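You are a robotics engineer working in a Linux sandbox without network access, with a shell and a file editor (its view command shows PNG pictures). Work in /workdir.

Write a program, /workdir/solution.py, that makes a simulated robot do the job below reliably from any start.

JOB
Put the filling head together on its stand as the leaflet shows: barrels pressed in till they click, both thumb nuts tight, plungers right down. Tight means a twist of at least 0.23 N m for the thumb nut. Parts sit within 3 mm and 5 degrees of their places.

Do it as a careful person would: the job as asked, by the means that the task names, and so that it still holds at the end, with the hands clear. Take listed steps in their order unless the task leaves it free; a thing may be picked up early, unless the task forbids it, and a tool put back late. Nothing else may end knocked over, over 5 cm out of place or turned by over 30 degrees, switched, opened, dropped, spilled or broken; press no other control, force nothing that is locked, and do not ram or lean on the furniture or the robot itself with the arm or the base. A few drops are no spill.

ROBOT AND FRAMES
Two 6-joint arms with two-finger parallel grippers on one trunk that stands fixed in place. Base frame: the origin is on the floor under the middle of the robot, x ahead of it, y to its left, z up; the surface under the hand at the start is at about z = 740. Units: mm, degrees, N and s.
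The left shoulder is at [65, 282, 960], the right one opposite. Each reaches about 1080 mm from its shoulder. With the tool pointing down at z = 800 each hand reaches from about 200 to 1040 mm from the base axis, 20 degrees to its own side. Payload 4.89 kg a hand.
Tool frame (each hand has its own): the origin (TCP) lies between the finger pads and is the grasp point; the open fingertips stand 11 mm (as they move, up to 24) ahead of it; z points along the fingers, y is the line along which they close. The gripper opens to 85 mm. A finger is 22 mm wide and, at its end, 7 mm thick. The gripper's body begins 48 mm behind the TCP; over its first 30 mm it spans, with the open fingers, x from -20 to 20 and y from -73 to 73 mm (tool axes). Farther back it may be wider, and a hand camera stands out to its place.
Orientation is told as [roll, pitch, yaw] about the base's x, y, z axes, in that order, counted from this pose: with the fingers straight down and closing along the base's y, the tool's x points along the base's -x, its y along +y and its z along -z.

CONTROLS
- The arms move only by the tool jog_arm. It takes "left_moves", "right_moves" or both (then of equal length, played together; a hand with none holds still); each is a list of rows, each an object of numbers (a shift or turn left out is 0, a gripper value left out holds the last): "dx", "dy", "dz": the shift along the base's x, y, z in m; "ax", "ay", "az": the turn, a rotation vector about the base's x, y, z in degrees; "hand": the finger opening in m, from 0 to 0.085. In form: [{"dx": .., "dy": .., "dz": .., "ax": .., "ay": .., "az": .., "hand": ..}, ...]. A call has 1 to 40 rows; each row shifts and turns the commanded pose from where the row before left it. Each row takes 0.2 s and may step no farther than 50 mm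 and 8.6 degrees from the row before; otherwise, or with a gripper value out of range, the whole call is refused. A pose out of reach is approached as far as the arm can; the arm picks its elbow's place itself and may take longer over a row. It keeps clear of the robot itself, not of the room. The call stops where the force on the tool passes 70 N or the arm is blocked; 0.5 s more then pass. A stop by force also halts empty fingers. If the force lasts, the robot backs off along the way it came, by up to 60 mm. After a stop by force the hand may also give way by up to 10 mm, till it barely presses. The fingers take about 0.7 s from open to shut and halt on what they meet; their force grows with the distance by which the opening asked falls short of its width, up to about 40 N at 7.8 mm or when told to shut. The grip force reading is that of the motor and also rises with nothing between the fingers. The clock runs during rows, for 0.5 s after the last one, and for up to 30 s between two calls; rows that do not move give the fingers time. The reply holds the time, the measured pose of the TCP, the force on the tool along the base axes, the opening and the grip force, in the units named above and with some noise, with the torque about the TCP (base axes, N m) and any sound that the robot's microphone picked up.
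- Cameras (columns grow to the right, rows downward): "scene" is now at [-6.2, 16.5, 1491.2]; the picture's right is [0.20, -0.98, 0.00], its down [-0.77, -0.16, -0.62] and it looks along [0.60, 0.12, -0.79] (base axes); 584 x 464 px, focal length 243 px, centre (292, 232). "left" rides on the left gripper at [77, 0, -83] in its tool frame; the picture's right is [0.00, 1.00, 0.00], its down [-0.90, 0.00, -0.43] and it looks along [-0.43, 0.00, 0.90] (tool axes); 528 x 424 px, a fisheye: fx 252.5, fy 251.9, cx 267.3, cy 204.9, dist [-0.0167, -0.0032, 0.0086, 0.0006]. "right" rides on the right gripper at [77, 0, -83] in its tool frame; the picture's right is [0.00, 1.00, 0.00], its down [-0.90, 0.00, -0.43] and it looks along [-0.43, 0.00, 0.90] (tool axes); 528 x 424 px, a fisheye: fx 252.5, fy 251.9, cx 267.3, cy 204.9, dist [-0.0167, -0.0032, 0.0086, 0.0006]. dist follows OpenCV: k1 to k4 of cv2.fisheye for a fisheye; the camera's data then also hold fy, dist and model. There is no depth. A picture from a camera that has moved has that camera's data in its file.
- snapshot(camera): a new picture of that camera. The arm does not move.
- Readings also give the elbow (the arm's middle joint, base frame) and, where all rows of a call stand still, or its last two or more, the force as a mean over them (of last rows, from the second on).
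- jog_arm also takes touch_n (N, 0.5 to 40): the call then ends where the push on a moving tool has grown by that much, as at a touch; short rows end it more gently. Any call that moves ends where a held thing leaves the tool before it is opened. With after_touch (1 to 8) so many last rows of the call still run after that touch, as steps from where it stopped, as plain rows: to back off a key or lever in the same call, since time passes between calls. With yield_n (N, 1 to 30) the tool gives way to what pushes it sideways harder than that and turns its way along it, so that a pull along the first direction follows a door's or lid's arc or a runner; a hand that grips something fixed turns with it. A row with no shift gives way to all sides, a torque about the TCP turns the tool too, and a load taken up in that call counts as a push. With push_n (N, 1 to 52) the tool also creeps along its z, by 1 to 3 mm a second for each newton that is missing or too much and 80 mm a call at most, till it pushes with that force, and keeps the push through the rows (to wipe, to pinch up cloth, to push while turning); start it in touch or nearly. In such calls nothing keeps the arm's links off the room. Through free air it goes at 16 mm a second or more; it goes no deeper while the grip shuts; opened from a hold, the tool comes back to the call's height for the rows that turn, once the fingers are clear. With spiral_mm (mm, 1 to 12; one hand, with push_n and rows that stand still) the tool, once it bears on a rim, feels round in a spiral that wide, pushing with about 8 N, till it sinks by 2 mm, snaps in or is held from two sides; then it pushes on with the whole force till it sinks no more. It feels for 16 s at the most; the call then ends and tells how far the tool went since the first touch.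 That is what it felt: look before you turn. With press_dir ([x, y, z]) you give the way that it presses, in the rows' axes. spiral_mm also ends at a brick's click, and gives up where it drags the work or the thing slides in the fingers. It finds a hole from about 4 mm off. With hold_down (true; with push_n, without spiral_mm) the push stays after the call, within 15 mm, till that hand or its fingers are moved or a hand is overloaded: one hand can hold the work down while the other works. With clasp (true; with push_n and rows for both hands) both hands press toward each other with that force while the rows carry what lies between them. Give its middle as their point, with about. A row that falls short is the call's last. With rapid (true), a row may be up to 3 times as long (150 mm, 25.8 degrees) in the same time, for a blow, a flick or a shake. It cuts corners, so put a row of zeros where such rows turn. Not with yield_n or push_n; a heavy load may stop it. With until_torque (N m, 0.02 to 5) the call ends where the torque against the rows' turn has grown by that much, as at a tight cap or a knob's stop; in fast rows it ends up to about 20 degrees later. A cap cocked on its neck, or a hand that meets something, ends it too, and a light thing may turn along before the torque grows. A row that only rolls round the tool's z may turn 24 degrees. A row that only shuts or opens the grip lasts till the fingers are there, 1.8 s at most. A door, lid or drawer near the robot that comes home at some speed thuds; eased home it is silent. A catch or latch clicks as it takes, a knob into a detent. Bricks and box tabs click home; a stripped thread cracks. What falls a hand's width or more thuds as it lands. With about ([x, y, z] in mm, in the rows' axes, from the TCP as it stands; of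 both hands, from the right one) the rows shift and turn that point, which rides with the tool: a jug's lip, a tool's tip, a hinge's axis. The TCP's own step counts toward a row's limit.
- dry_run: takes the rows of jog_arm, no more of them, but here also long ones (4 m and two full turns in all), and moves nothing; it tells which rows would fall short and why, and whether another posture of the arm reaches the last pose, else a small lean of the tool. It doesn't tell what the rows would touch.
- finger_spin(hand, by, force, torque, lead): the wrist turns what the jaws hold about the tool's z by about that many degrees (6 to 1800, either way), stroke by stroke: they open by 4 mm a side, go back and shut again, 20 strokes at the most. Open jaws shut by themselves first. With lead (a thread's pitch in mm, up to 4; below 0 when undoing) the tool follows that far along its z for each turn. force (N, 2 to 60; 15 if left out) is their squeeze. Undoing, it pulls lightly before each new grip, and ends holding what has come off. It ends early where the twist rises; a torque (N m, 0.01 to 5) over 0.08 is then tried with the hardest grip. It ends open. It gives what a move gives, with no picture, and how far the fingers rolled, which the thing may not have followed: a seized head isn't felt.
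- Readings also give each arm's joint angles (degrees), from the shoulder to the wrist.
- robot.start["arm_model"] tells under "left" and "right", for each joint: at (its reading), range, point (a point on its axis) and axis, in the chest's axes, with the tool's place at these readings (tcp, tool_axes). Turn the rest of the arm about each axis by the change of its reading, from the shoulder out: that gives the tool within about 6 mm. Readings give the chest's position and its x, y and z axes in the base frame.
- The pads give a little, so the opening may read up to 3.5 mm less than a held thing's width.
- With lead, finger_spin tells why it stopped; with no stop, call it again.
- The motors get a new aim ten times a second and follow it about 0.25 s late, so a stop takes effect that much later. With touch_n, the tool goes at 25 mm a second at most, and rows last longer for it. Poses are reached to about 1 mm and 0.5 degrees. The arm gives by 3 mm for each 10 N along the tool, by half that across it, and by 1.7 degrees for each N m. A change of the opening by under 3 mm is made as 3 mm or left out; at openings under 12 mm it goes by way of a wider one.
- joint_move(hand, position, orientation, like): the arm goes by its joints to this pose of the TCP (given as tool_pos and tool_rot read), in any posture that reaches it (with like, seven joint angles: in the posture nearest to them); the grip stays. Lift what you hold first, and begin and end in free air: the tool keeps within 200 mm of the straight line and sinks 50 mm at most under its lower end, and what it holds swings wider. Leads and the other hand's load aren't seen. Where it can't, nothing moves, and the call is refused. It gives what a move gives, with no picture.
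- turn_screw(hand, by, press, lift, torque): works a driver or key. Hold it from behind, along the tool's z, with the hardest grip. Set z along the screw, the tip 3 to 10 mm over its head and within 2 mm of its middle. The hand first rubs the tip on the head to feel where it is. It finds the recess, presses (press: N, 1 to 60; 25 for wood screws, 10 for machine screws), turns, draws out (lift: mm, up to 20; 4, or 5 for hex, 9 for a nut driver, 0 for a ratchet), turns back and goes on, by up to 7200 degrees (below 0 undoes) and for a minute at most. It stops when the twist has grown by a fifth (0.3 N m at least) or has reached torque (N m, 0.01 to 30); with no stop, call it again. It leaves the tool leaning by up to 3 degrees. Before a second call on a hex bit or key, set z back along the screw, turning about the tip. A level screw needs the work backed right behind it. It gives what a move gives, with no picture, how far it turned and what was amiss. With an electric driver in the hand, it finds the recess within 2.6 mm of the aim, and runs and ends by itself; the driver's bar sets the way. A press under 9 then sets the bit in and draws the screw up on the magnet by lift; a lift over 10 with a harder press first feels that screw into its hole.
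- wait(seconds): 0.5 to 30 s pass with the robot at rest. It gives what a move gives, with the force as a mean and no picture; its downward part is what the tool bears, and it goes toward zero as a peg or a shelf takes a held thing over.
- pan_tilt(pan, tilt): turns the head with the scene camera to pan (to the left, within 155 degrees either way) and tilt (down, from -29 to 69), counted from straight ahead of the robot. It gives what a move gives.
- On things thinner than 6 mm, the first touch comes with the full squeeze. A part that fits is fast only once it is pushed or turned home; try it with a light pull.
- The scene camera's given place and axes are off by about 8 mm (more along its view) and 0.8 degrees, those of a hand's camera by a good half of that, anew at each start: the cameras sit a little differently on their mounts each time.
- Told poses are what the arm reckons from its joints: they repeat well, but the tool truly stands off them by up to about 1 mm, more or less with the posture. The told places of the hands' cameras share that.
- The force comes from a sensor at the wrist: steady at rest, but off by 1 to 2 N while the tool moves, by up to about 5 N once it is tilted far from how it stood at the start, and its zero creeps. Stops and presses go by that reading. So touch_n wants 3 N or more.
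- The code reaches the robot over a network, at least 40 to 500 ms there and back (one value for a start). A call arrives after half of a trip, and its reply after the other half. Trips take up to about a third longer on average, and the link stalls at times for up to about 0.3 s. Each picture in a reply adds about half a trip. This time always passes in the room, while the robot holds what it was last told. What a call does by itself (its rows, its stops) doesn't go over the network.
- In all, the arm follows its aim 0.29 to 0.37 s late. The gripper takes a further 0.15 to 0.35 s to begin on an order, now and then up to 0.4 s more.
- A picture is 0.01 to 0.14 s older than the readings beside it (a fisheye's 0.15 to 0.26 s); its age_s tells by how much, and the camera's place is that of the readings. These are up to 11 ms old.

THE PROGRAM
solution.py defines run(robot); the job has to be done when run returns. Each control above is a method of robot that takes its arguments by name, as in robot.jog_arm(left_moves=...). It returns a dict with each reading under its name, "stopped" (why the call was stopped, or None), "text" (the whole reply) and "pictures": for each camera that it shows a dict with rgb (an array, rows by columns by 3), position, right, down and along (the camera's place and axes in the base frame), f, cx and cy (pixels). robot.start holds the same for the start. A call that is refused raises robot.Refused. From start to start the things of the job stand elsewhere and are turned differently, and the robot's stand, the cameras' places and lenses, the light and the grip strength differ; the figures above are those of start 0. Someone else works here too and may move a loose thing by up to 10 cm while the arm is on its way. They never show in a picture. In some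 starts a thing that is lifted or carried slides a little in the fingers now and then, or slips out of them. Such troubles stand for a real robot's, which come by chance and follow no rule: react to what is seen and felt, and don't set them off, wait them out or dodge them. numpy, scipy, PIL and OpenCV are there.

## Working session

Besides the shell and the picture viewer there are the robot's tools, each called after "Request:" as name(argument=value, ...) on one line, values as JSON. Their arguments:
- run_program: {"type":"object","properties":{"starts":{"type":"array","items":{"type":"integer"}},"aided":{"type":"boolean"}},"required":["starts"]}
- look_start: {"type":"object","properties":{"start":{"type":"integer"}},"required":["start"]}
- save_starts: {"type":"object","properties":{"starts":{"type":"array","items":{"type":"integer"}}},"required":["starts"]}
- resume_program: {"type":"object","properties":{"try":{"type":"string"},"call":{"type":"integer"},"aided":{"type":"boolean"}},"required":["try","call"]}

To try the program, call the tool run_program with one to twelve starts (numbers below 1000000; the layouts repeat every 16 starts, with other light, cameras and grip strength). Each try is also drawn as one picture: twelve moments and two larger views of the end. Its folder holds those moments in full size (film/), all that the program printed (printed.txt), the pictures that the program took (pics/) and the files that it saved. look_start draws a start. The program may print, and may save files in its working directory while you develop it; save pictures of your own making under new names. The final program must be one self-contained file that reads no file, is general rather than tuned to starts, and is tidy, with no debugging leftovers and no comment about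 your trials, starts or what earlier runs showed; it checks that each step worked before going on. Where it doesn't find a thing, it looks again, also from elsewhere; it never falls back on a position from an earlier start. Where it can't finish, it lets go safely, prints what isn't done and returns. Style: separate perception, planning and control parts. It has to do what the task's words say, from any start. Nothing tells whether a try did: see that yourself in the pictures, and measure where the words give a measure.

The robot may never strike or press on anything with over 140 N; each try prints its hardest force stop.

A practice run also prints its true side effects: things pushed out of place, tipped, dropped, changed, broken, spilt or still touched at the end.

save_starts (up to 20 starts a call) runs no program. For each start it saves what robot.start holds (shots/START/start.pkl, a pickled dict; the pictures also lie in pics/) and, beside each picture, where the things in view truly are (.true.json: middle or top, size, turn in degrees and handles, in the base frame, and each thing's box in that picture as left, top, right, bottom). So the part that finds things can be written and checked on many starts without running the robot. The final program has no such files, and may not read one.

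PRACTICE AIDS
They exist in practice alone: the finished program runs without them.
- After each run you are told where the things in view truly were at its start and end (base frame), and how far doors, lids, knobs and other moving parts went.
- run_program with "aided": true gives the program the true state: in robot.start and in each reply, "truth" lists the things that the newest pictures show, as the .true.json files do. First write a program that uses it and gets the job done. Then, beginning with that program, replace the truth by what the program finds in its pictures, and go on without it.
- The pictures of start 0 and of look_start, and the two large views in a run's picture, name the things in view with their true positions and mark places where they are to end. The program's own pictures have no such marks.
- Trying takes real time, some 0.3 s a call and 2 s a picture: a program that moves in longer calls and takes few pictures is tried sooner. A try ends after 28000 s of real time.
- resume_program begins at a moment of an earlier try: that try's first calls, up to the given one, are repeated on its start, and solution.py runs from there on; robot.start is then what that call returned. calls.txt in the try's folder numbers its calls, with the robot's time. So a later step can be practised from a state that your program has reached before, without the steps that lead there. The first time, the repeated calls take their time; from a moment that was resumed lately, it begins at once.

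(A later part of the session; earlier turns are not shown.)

```bash
cd /workdir && cat src/o_job.py
```

```text
# ======================================================================================================
# The job
# ======================================================================================================

# Poses (x, y, z, yaw, lean) from which the left hand looks; the right mirrors them.
# The lookouts are told from the table's level under the robot, the others in the station's frame.
LOOKOUTS = [(480, 120, 440, 0, -10), (520, 330, 450, -20, -5)]
SURVEY = [(-150, 230, 300, 0, -15), (90, 260, 320, -60, -10), (50, 70, 310, 10, -8), (-30, 10, 215, -80, -10),
          (-30, -40, 215, 80, -10), (-150, 40, 170, 0, 25), (-50, 215, 180, 0, -10)]
OUTSKIRTS = [(-260, 60, 260, 0, -20), (-230, 400, 280, 30, -15), (60, 430, 300, 0, -10), (200, 330, 330, -70, 0)]

HOVER, CHAMFERS, CENTRING_FORCE = 16.0, 17.0, 12.0
TAPS = np.array([[2, 0, 0], [1, 2, 0], [-1, 2, 0], [-2, 0, 0], [-1, -2, 0], [1, -2, 0]])
CLICK_FORCES, SEATING_FORCES = (22.0, 35.0), {PLATE: 8.0, PLUNGER: 14.0}
NUT_PITCH, NUT_THREAD, NUT_TORQUE = 1.25, 5.0, 0.4


def centred(kind, held, grip):
    """A part's pose in the tool, once the closing jaws have centred and squared it."""
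    planned = grip.tool.inverse()
    sense = np.sign(held.axis @ planned.axis)
    pitch = angle_about(planned.axis, sense * held.axis, Y) if abs(planned.axis[1]) < 0.5 else 0
    axes = turn(pitch * Y) @ planned.R
    anchor = np.clip(grip.tool.to_world(15 * Z)[2], -kind.reach, kind.reach) * Z
    seen = held.to_world(sense * anchor)
    return Pose([seen[0], planned.to_world(anchor)[1], seen[2]] - axes @ anchor, axes)


class Job:
    def __init__(self, robot):
        readings = dict(robot.start)
        self.hands = left, right = [Hand(robot, side, readings) for side in ("left", "right")]
        self.first_views = [left.view(right, robot.start["pictures"]["left"]),
                            right.view(left, robot.start["pictures"]["right"])]
        self.scene = self.planner = None

    # Getting about

    def way(self, hand, goal, parked=False):
        space = self.planner.space(hand, [hand.part], clearance=6, parked=parked)
        return space.route(hand.pose, goal, hand.opening, hand.load)

    def park(self, hand):
        """Takes the hand out of the other's way; False if it is hemmed in."""
        legs = None if hand.parked else self.way(hand, hand.park)
        if legs:
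            hand.follow(legs)
        return hand.parked

    def travel(self, hand, goal, opening=None, onward=()):
        """Takes the hand by a clear way to the goal and gives it this opening.

        The other arm makes way if it has to, also for the poses that are to follow.
        """
        legs, other = self.way(hand, goal, parked=True), self.planner.other(hand)
        if not legs and opening is not None:
            hand.let_go(opening)
            legs = self.way(hand, goal, parked=True)
        if legs and self.planner.crowded(hand, [pose for leg in legs for pose in leg[::-2]] + list(onward)):
            if not self.park(other):
                legs = self.way(hand, goal)
        if not legs:
            raise Mishap(f"the {hand.side} arm has no clear way")
        hand.follow(legs, opening)

    def withdraw(self, hand):
        """Backs the hand out of a tight place, by touch."""
        for _ in range(3):
            space = self.planner.space(hand, [hand.part], clearance=-10)
            if space.gap(hand.pose, hand.opening, hand.load, slack=0) > 6 and hand.pose.p[2] > self.scene.table + 55:
                break
            home = unit(hand.park.p - hand.pose.p)
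            ways = [Z] if hand.part else [Z, -hand.pose.axis, unit(Z - hand.pose.axis), home]
            ways = [way for way in ways if hand.arm.posture(hand.pose.shifted(40 * way), slack=0.5)] or [home]
            way = max(ways, key=lambda way: sum(max(-9, space.gap(hand.pose.shifted(step * way), hand.opening, slack=0))
                                                for step in (8, 16, 28, 40)))
            hand.shift(40 * way, touch=15)

    # Looking

    def look(self, hand):
        return hand.view(self.planner.other(hand))

    def tour(self, frame, stops):
        """Views from those of the given poses that are free, taken by each hand in turn."""
        views = []
        for hand in sorted(self.hands, key=lambda hand: hand.parked):
            self.park(self.planner.other(hand))
            for x, y, z, yaw, lean in stops:
                legs = self.way(hand, frame * Pose([x, hand.sign * y, z], hand_axes(hand.sign * yaw, lean)))
                if legs:
                    hand.follow(legs)
                    views.append(self.look(hand))
        return views

    def look_round(self, hands, marks, views, count, without=(), shunned=()):
        """The given views and so many more of the marks, each from a new side, by the hand that does it best."""
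        views = list(views)
        for _ in range(count):
            plans = [(self.planner.viewpoint(hand, marks, [view.pose.p for view in views], without, shunned), hand)
                     for hand in hands]
            (_, legs), hand = min(filter(lambda plan: plan[0], plans), key=lambda plan: plan[0][0], default=((0, []), None))
            if legs:
                hand.follow(legs)
            views += [self.look(hand)] if hand else []
        return views

    def look_at_stand(self, hand, part, pose, count, shunned=()):
        """Views of a part at the stand: this hand's own from where it is, and so many of the other's."""
        marks = pose.to_world(part.kind.skin[::len(part.kind.skin) // 40])
        views = self.look_round([self.planner.other(hand)], marks, [self.look(hand)], count, [part], shunned)
        return [align_to_stand(view, self.scene, [part]) for view in views]

    def survey(self):
        """Finds the station, calibrates the cameras on it and enters all that stands on the table."""
        views = self.first_views
        for _ in range(3):
            station, score = find_station_roughly(views)
            self.scene = Scene(station)
            self.planner = Planner(self.scene, self.hands)
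            if score > 0.5:
                self.scene.surroundings = [block(260, 0, 180, 700, 0, LEAFLET_HEIGHT).moved(station)]
                views = self.tour(station, SURVEY)
                station, quality = calibrate(views, station)
                if quality > 0.5:
                    break
            views = views + self.tour(Pose(TABLE_HEIGHT * Z), LOOKOUTS)
        else:
            raise Mishap("the stand wasn't found")
        self.scene = self.planner.scene = Scene(station)
        find_surroundings(self.scene, views + self.first_views)
        self.take_stock(views + self.first_views)

    def missing(self, kind):
        return len(kind.seats) - sum(part.kind is kind for part in self.scene.parts)

    def enter(self, kind, views, around=None):
        """Enters those parts of the kind that the scene lacks and the views show."""
        if views and self.missing(kind):
            self.scene.parts += find_parts(kind, self.scene, views, self.missing(kind), around)

    def take_stock(self, views):
        """Enters all loose things anew."""
        self.scene.parts = [part for part in self.scene.parts if part.seat is not None]
        for kind in (PLATE, PLUNGER, NOZZLE, BARREL, NUT):
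            self.enter(kind, views)
        find_clutter(self.scene, views)

    def find_again(self, part):
        """Looks for a part round where it was last, and then all over the table."""
        self.scene.parts.remove(part)
        kind, place = part.kind, part.pose.to_world(part.kind.blob)
        marks = np.r_[place[:2], self.scene.table + 12] + grid((-40, 0, 40), (-40, 0, 40), [0])
        if self.seat_of(part) is not None:
            marks = np.vstack([marks, part.pose.to_world(kind.painted[0].skin(15))])
        views = self.look_round(self.hands, marks, [], 3)
        missing = self.missing(kind)
        self.enter(kind, views, place)
        if self.missing(kind) == missing:
            self.enter(kind, views + self.tour(self.scene.station, SURVEY))

    # Picking up and laying down

    def grasp(self, pick):
        """Looks at the part once more and grips it; False if it isn't where the pick was planned."""
        hand, part, kind = pick.hand, pick.part, pick.part.kind
        self.planner.failed.append(pick.tool)
        self.travel(hand, pick.tool.shifted(pick.approach), pick.opening, [pick.tool, pick.tool.shifted(45 * Z)])
        fit = fit_again(part, self.look(hand), self.scene)
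        if not fit.plausible:
            print(f"The {kind.name} isn't where it was; looking for it.")
            self.find_again(part)
            return False
        tool = fit.pose * part.pose.inverse() * pick.tool
        if kind.round and abs(part.pose.axis[2]) > 0.9:
            tool = pick.tool.shifted(fit.pose.to_world(kind.blob) - part.pose.to_world(kind.blob))
        part.pose = fit.pose
        if self.planner.space(hand, [part], clearance=0).gap(tool, pick.opening, None, 1, slack=0) < -0.3:
            return False
        if hand.feel((tool.shifted(0.8 * pick.approach), 4), (tool.shifted(8 * unit(pick.approach)), 5), (tool, 1.6)) < 2:
            hand.shut()
            if abs(hand.opening - pick.grip.width + 0.3) < 1.3 or hand.opening > 5 and not pick.grip.fits:
                hand.hold(part, centred(kind, hand.pose.inverse() * part.pose, pick.grip))
                return True
            hand.let_go(pick.opening)
        print(f"The fingers didn't get a good hold of the {kind.name}; looking again.")
        hand.feel((tool.shifted(pick.approach), 5), touch=15)
        self.find_again(part)
        return False

    def lift(self, pick):
        hand = pick.hand
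        if hand.feel(*[(hand.pose.shifted(shift), 5) for shift in np.cumsum(pick.lift, axis=0)], touch=10) > 5:
            raise Mishap(f"the {pick.part.kind.name} is caught")

    def release(self, hand, retreat):
        hand.let_go(hand.opening + RELEASE)
        hand.shift(retreat, touch=10)

    def lay_down(self, hand, seat=None):
        """Lays the held part on the open table."""
        placement = self.planner.laying_out(hand, seat)
        if not placement:
            raise Mishap(f"there is no room to lay the {hand.part.kind.name} down")
        tool = placement.tool
        self.travel(hand, tool.shifted(35 * Z), onward=[tool, tool.shifted(placement.retreat)])
        hand.feel((tool.shifted(12 * Z), 4), (tool.shifted(-4 * Z), 1.2), touch=4)
        self.release(hand, placement.retreat)

    def lay_out(self, hand, seat=None):
        part = hand.part
        self.lay_down(hand, seat)
        self.find_again(part)

    def drag(self, plan):
        """Draws a part out of a tight place under the shut fingertips."""
        hand, tool = plan.hand, plan.tool
        self.travel(hand, tool.shifted(35 * Z), 0, [tool, tool.shifted(plan.shift)])
        if 1 < hand.feel((tool.shifted(8 * Z), 4), (tool.shifted(-5 * Z), 1.2), touch=4) < 10:
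            hand.feel((hand.pose.shifted(-2 * Z), 1), (hand.pose.shifted(plan.shift - 2 * Z), 2.5), touch=18)
        hand.shift(40 * Z, touch=15)
        self.find_again(plan.part)

    # Fitting

    def line_up(self, hand, seat):
        """Brings the held part upright just over its seat, as both cameras show it to sit in the fingers.

        Returns the placement, or None where the part can't be fitted from this grip.
        """
        part, kind, looked = hand.part, hand.part.kind, False
        for _ in range(4):
            space = self.planner.space(hand, [part], parked=True)
            best = best_placement(space, kind, hand.held, seat, hand.pose if looked else None)
            if not best:
                break
            tool, short, retreat = best[1]
            hover, onward = tool.shifted((kind.entry + HOVER - short) * Z), [tool, tool.shifted(retreat)]
            askew = norm(rotvec(hover.R @ hand.pose.R.T))
            if looked and norm(hover.p - hand.pose.p) < 10 and askew < 3:
                if askew > 0.6:
                    hand.feel((hover, 3))
                return best[1]
            self.travel(hand, hover, onward=onward)
            shunned = [solid.grown(30) for pose in [hover] + onward for solid in arm_hull(hand.arm, pose)]
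            fit = fit_held(part, hand.pose, self.look_at_stand(hand, part, part.pose, 1, shunned), self.scene)
            if not fit.sound:
                break
            hand.held, part.pose, looked = hand.pose.inverse() * fit.pose, fit.pose, True
        return None

    def lower(self, hand, seat, short, aside=0 * Z):
        """Lowers the held part by touch, first its tip and then its middle on the seat's axis (or so far aside).

        Close to the seat it pushes more firmly, for the chamfers to centre it. True if it gets to so far short of it.
        """
        part, kind, start = hand.part, hand.part.kind, hand.pose
        middle, clicks = part.pose.p, hand.clicks
        tip = middle - kind.reach * np.sign(part.pose.axis[2]) * part.pose.axis

        def over(point, height):
            return start.shifted(np.r_[(seat.p + aside - point)[:2], seat.p[2] + max(height, short) - middle[2]])

        def there():
            return part.pose.p[2] - seat.p[2] < short + 2.5 or hand.clicks > clicks

        if not there():
            top = min(kind.entry + 6, middle[2] - seat.p[2] + 5)
            hand.feel((over(tip, top), 4), (over(tip, top - 12), 1.5), (over(middle, short), 2.2))
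        if not there() and part.pose.p[2] - seat.p[2] < CHAMFERS:
            hand.shift((seat.p[2] + short - 1 - part.pose.p[2]) * Z, 1.2, CENTRING_FORCE)
        return there() or kind is NOZZLE and part.pose.p[2] - seat.p[2] < NOZZLE_GUIDED

    def insert(self, hand, seat):
        """Gets the held part into its seat as far as it goes without force; returns the placement, or None."""
        kind = hand.part.kind
        for taps in ([], TAPS):
            placement = self.line_up(hand, seat)
            if not placement:
                break
            short = NUT_THREAD if kind is NUT else placement.short
            if self.lower(hand, seat, short) or any(self.lower(hand, seat, short, aside) for aside in taps):
                return placement
            print(f"The {kind.name} met a rim; lifting it again.")
            hand.shift((seat.p[2] + kind.entry + HOVER - hand.part.pose.p[2]) * Z, 4, touch=15)
        return None

    def make_fast(self, hand, clicks):
        """Does what the lowered part still needs; returns in words how it is fast now, or None."""
        kind = hand.part.kind
        if kind is NUT:
            tight = any(hand.screw(1800, NUT_PITCH, NUT_TORQUE) for _ in range(4))
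            return f"tightened to {NUT_TORQUE} N m" if tight else None
        if kind is BARREL:
            for force in CLICK_FORCES:
                firm = hand.clicks > clicks or hand.press(force)
            return "pressed in till it clicked" if hand.clicks > clicks else f"pressed with {force:.0f} N" if firm else None
        if kind is NOZZLE:
            return "set into the shelf"
        return "pressed down to its stop" if hand.press(SEATING_FORCES[kind]) else None

    def seat_of(self, part):
        """The open seat in which a part already stands, if not yet home; or None."""
        for index in self.scene.open_seats(part.kind):
            x, y, z = self.scene.seat(part.kind, index).to_local(part.pose.p)
            if np.hypot(x, y) < 3 and -4 < z < part.kind.entry - 2 and abs(part.pose.axis[2]) > 0.98:
                return index
        return None

    def fit(self, pick, index):
        """Fits the part that has just been gripped to that seat, and makes sure that it sits there."""
        hand, part, clicks = pick.hand, pick.part, pick.hand.clicks
        seat = self.scene.seat(part.kind, index)
        if self.seat_of(part) == index and self.lower(hand, seat, NUT_THREAD if part.kind is NUT else 2):
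            retreat = pick.approach
        else:
            self.lift(pick)
            placement = self.insert(hand, seat)
            if not placement:
                return self.lay_out(hand, seat)
            retreat = placement.retreat
        fast = self.make_fast(hand, clicks)
        self.release(hand, retreat)
        return self.check(hand, part, index, fast)

    def check(self, hand, part, index, fast):
        """Looks whether the part sits in its seat, and enters it there if it does and is fast."""
        kind, seat = part.kind, self.scene.seat(part.kind, index)
        for count in (1, 3):
            views = self.look_at_stand(hand, part, seat, count)
            fit = fit_seated(Evidence(kind, views, self.scene, [part]), seat)
            if fast and fit.sound and norm(fit.pose.p - seat.p) < 2.5 and angle(fit.pose.axis, Z) < 5:
                print(f"{kind.name.capitalize()} {index + 1} is {fast}.")
                part.pose, part.seat = seat, index
                return
        print(f"The {kind.name} isn't home yet.")
        if fit.sound:
            part.pose = fit.pose
        else:
            self.find_again(part)

    # The course of the job

    def advance(self, kind):
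        """One move toward filling the next seat of this kind."""
        parts = self.scene.loose(kind)
        begun = [part for part in parts if self.seat_of(part) is not None][:1]
        index = self.seat_of(begun[0]) if begun else self.scene.open_seats(kind)[0]
        seat = self.scene.seat(kind, index)
        plan = self.planner.next_pick(begun or parts, seat)
        if not plan:
            print(f"No {kind.name} can be gripped as it lies.")
            way = self.planner.drag(parts)
            if way:
                self.drag(way[1])
            else:
                self.find_again(parts[0])
        elif self.grasp(plan[0]):
            pick, direct = plan
            if direct:
                self.fit(pick, index)
            else:
                self.lift(pick)
                self.lay_out(pick.hand, seat if pick.part.kind is kind else None)

    def recover(self, mishap):
        """Frees the hands after a mishap, and finds what they lost."""
        for hand in sorted(self.hands, key=lambda hand: hand.part is None):
            part = hand.part
            if part and isinstance(mishap, Dropped):
                hand.let_go(hand.width + RELEASE)
            self.withdraw(hand)
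            if hand.part:
                self.lay_down(hand)
            if part:
                self.find_again(part)

    def fill(self, kind):
        """Fills the next seat of this kind, taking stock of the table whenever it gets nowhere; False if it fails."""
        wanted, mishap, stocktakings = len(self.scene.open_seats(kind)), None, 0
        self.planner.failed = []
        for attempt in range(1, 15):
            try:
                if mishap:
                    self.recover(mishap)
                mishap = None
                while (not self.scene.loose(kind) or self.missing(kind) and not stocktakings
                       or attempt > 5 * (stocktakings + 1)):
                    if stocktakings == 2:
                        print(f"No {kind.name} is to be found.")
                        return False
                    stocktakings += 1
                    self.take_stock(self.tour(self.scene.station, SURVEY + OUTSKIRTS))
                self.advance(kind)
            except Mishap as new:
                print(f"Mishap: {new}.")
                mishap = new
            if len(self.scene.open_seats(kind)) < wanted:
                return True
        return False

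    def assemble(self):
        self.survey()
        for kind in KINDS:
            while self.scene.open_seats(kind):
                if not self.fill(kind):
                    return

    def set_down_here(self, hand):
        hand.shift((self.scene.table - hand.pose.p[2]) * Z, 3, touch=4)
        self.release(hand, 45 * Z)

    def finish(self):
        """Lets go, clears the hands and prints what isn't done."""
        for hand in sorted(self.hands, key=lambda hand: hand.part is None) if self.planner else []:
            for step in (self.withdraw, self.lay_down, self.set_down_here, self.park):
                try:
                    if hand.part or step in (self.withdraw, self.park):
                        step(hand)
                except Mishap as mishap:
                    print(f"Mishap: {mishap}.")
                    hand.part = None if isinstance(mishap, Dropped) else hand.part
        fitted = [(part.kind, part.seat) for part in self.scene.parts] if self.scene else []
        undone = [f"{kind.name} {index + 1}" for kind in KINDS for index in range(len(kind.seats))
                  if (kind, index) not in fitted]
        print("Not done: " + ", ".join(undone) + "." if undone else "The filling head is put together.")


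def run(robot):
    job = Job(robot)
    try:
        job.assemble()
    except Mishap as mishap:
        print(f"Mishap: {mishap}.")
    finally:
        job.finish()
```

```bash
cd /workdir && cat dev/replay.py dev/mk_cases.py dev/t_cases.py tmp/tp.py tmp/t76.py; ls tmp/cases* | head -50; ls runs | tr '\n' ' '
```

```text
from lib import *
KIND={k.name:k for k in KINDS}
class Run:
    def __init__(s,name):
        d=pickle.load(open(f'/workdir/runs/{name}/calls.pkl','rb')); s.start=d['start']; st=s.start
        s.cams={h:Camera(st['pictures'][h],tool_of(st,h)) for h in('left','right')}
        s.first=[View(s.cams[h],st['pictures'][h],tool_of(st,h),85) for h in s.cams]
        s.calls={}; s.notes=[]; s.read={0:dict(st)}; n=0; cur=dict(st)
        for name,kw,rep in d['calls']:
            if name=='note': s.notes.append((n,kw,rep)); continue
            n+=1; s.calls[n]=(name,kw,rep); cur={**cur,**{k:v for k,v in rep.items() if k!='pictures'}}; s.read[n]=cur
        s._v={}; s.use(s.notes[min(2,len(s.notes)-1)][2])
    def use(s,note):
        for h,(p,R,e) in note['cams'].items(): s.cams[h].mount=Pose(p,R); s.cams[h].arm_error=e
    def snaps(s,a=0,b=10**9): return [n for n,c in s.calls.items() if c[0]=='snapshot' and a<=n<=b]
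    def view(s,n):
        if n not in s._v:
            name,kw,rep=s.calls[n]; h=kw['camera']; p=dict(rep['pictures'][h]); p['rgb']=cv2.imdecode(np.frombuffer(p['rgb'],np.uint8),1)
            o='left' if h=='right' else 'right'; t=tool_of(s.read[n],o).shifted(s.cams[o].arm_error); other=placed([x.grown(.8) for x in finger_solids(round(min(85,s.read[n][o+'_width'])))+PALM_SOLIDS+MOUNTED_SOLIDS],t)+limb_solids(ArmModel(s.start['arm_model'][o],s.start['chest position']),t)
            s._v[n]=View(s.cams[h],p,tool_of(s.read[n],h),min(85,s.read[n][h+'_width']),other); s._v[n].raw=p['rgb']; s._v[n].side=h
        return s._v[n]
    def truth(s,n,kind=None): return [t for t in s.calls[n][2].get('truth',[]) if kind is None or t['name']==NAME[kind.name]]
    def scene(s,note):
        sc=Scene(Pose(*note['station'])); sc.surroundings=[Box(Pose(p,R),h) for p,R,h in note['surround']]
        for k,p,R,seat in note['parts']: q=Part(KIND[k],Pose(p,R)); q.seat=seat; sc.parts.append(q)
        if 'bounds' in note: sc.bounds=note['bounds']
        sc.clutter=[Box(Pose(p,R),h) for p,R,h in note.get('clutter',[])]
        return sc
    def note_at(s,n): return [x for x in s.notes if x[0]>=n][0][2]
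def zoom(v,centre,half,k):
    px=v.project(np.asarray(centre,float)); M=np.float32([[k,0,half*k-px[0]*k],[0,k,half*k-px[1]*k]])
    return cv2.warpAffine(np.ascontiguousarray(v.raw[:,:,::-1]),M,(int(2*half*k),)*2,flags=cv2.INTER_CUBIC),M
def overlay(im,M,v,solids,col=(0,0,255),hiders=()):
    P=v.project(visible_edges(Shape(solids,[]),v.pose.p,solids+list(hiders),2.5)[0]); dots(im,P@M[:,:2].T+M[:,2]-.5,1,col,0)
"""collect (run, snaps, kind, truth, scene-note) for every find_again in the recorded runs -> tmp/cases.pkl"""
from replay import *
import re
cases=[]
for name in sys.argv[1:]:
    r=Run(name); L=open(f'/workdir/runs/{name}/log.txt').read().splitlines(); n=0; ni=0
    for l in L:
        m=re.match(r'  #(\d+) ',l)
        if m: n=int(m.group(1)); continue
        if l.split(' ')[0] in('fit_again','fit_held','fit_upright','fit_seated','find_parts','calibrate'):
            note=r.notes[ni]; ni+=1; assert note[1]==l.split(' ')[0],(l,note[1])
            m=re.match(r'find_parts (\d+)v (nozzle|barrel|guide plate|thumb nut|plunger)',l)
            if m and n>32:
                sn=r.snaps(0,n)[-int(m.group(1)):]; T=[]
                for s in sn[::-1]:
                    for t in r.truth(s,KIND[m.group(2)]):
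                        if not any(norm(np.subtract(t['centre'],u['centre']))<4 for u in T): T.append(t)
                cases.append(dict(run=name,snaps=sn,kind=m.group(2),truth=T,note=note[2]))
pickle.dump(cases,open('/workdir/tmp/cases.pkl','wb'))
for i,c in enumerate(cases):
    if c['kind']=='guide plate': print(i,c['run'],len(c['snaps']),c['snaps'][-1],[(np.round(Pose(*c['note']['station']).to_local(np.array(t['centre']))).tolist(),t['yaw'],t['tilt']) for t in c['truth']])
print(len(cases))
"""python3 dev/t_cases.py kindprefix|all part nparts [indices]: replays the recorded searches"""
from replay import *
C=pickle.load(open('/workdir/tmp/cases.pkl','rb')); runs={}; k,n=int(sys.argv[2]),int(sys.argv[3]); only=list(map(int,sys.argv[4:])); FITS=[]
_fr=sol.fit_resting
def fr(*a): f=_fr(*a); FITS.append(f); return f
sol.fit_resting=fr
for i,c in list(enumerate(C))[k::n]:
    if not(sys.argv[1]=='all' or c['kind'].startswith(sys.argv[1])) or only and i not in only: continue
    if c['run'] not in runs: runs={c['run']:Run(c['run'])}
    r=runs[c['run']]; r.use(c['note']); sc=r.scene(c['note']); kind=KIND[c['kind']]; V=[r.view(x) for x in c['snaps']]
    T=[t for t in c['truth'] if all(norm(p.pose.p-t['centre'])>5 for p in sc.parts if p.kind is kind)]; want=len(kind.seats)-sum(p.kind is kind for p in sc.parts)
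    around=None if len(V)>3 else np.array([v.pose.p+230*v.pose.axis for v in V]).mean(0)
    FITS.clear(); t=time.process_time(); P=find_parts(kind,sc,V,want,around); t=time.process_time()-t; out=[]
    for p in P:
        u=min(T,key=lambda u:norm(p.pose.p-u['centre'])) if T else dict(centre=[0,0,0],tilt=-1); a=angle(p.pose.axis,Z); a=min(a,180-a) if kind.reversible else a; b=u['tilt']; b=min(b,180-b) if kind.reversible else b
        f=[f for f in FITS if f.pose is p.pose]; e=norm(p.pose.p-u['centre']); out.append(f"{'BAD ' if e>3 or abs(a-b)>5 else ''}err{e:.1f} tilt{a:.0f}/{b}"+(f' m{f[0].match:.2f} s{f[0].share:.2f}' if f else ''))
    false=[f for f in FITS if all(norm(f.pose.p-u['centre'])>12 for u in c['truth'])]; f=best_fit(false)
    print(i,c['kind'],f'{len(V)}v {t:.0f}s','MISSED' if len(P)<min(want,len(T)) else '','; '.join(out),f'| false m{f.match:.2f} s{f.share:.2f} {sc.station.to_local(f.pose.p).round()}' if f else '',flush=True)
import sys; sys.path.insert(0,'/workdir/dev')
from replay import *
ims=[]
for s,n in ((65,246),(66,210),(70,151),(74,187),(65,221)):
    r=Run(f'016_start{s}'); nt=r.note_at(n); r.use(nt); sc=r.scene(nt)
    V=[r.view(k) for k in r.snaps(0,n)[-3:]]
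    ev=Evidence(PLATE,V,sc)
    for v in V:
        L=ev.layers[v]; ims.append(cv2.resize(np.dstack([(L[...,0]+1)*127,(L[...,0]+1)*127,(L[...,1]<400)*80+(L[...,1]<150)*100]).astype(np.uint8),None,fx=.6,fy=.6))
    T=[t for k in r.snaps(0,n)[-3:] for t in r.truth(k,PLATE)][0]; print(s,T['centre'],T['tilt'],T.get('turn'))
    for bar in Hull(ev,search_area(sc,np.array(T['centre']),5.),sc.surroundings).bars():
        print('  bar',bar.p-T['centre'],bar.R[:,1],[(round(f.match,2),round(f.share,2),(f.pose.p-T['centre']).round().tolist()) for f in fit_plate(ev,bar,sc.table)])
sheet(ims,3,'/workdir/tmp/vp.png')
import sys; sys.path.insert(0,'/workdir/dev')
from replay import *
r=Run('016_start76')
nts=[x for x in r.notes if x[1]=='find_parts']; n=[x[0] for x in nts if x[0]>100][1]
sc=r.scene([x for x in nts if x[0]==n][0][2]); print(n)
sc.parts.append(Part(NOZZLE,sc.station*Pose([141,101,27],turn(180*X))))
part=sc.parts[-1]
for s in sc.surroundings: print(sc.station.to_local(s.pose.p),s.half,round(bearing(s.pose.R[:,1]),1),s.distance(part.pose.to_world(NOZZLE.skin)).min())
for s in sc.clutter: print('cl',sc.station.to_local(s.pose.p),s.half)
for p in sc.parts: print(p.kind.name,sc.station.to_local(p.pose.p).round(),end='; ')
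ims=[np.ascontiguousarray(r.view(k).raw[:,:,::-1]) for k in r.snaps(0,n)[-3:]]
for im,k in zip(ims,r.snaps(0,n)[-3:]): overlay(im,np.float32([[1,0,0],[0,1,0]]),r.view(k),sc.surroundings[1:]+part.solids)
sheet(ims,3,'/workdir/tmp/vp.png')
tmp/cases.pkl
002_start0 003_start0 004_start0 005_start0 006_start0 007_start0 008_start0 009_start0 009_start1 009_start2 009_start3 009_start4 009_start5 009_start6 009_start7 010_start10 010_start11 010_start12 010_start13 010_start14 010_start15 010_start8 010_start9 011_start0 011_start1 011_start2 012_start19 012_start20 012_start24 013_start1 013_start2 013_start21 014_start32 014_start33 014_start34 014_start37 014_start38 014_start39 015_start41 015_start42 015_start43 015_start44 015_start45 015_start46 015_start47 015_start48 015_start51 015_start56 016_start65 016_start66 016_start68 016_start70 016_start71 016_start73 016_start74 016_start76 016_start77 016_start79 
```

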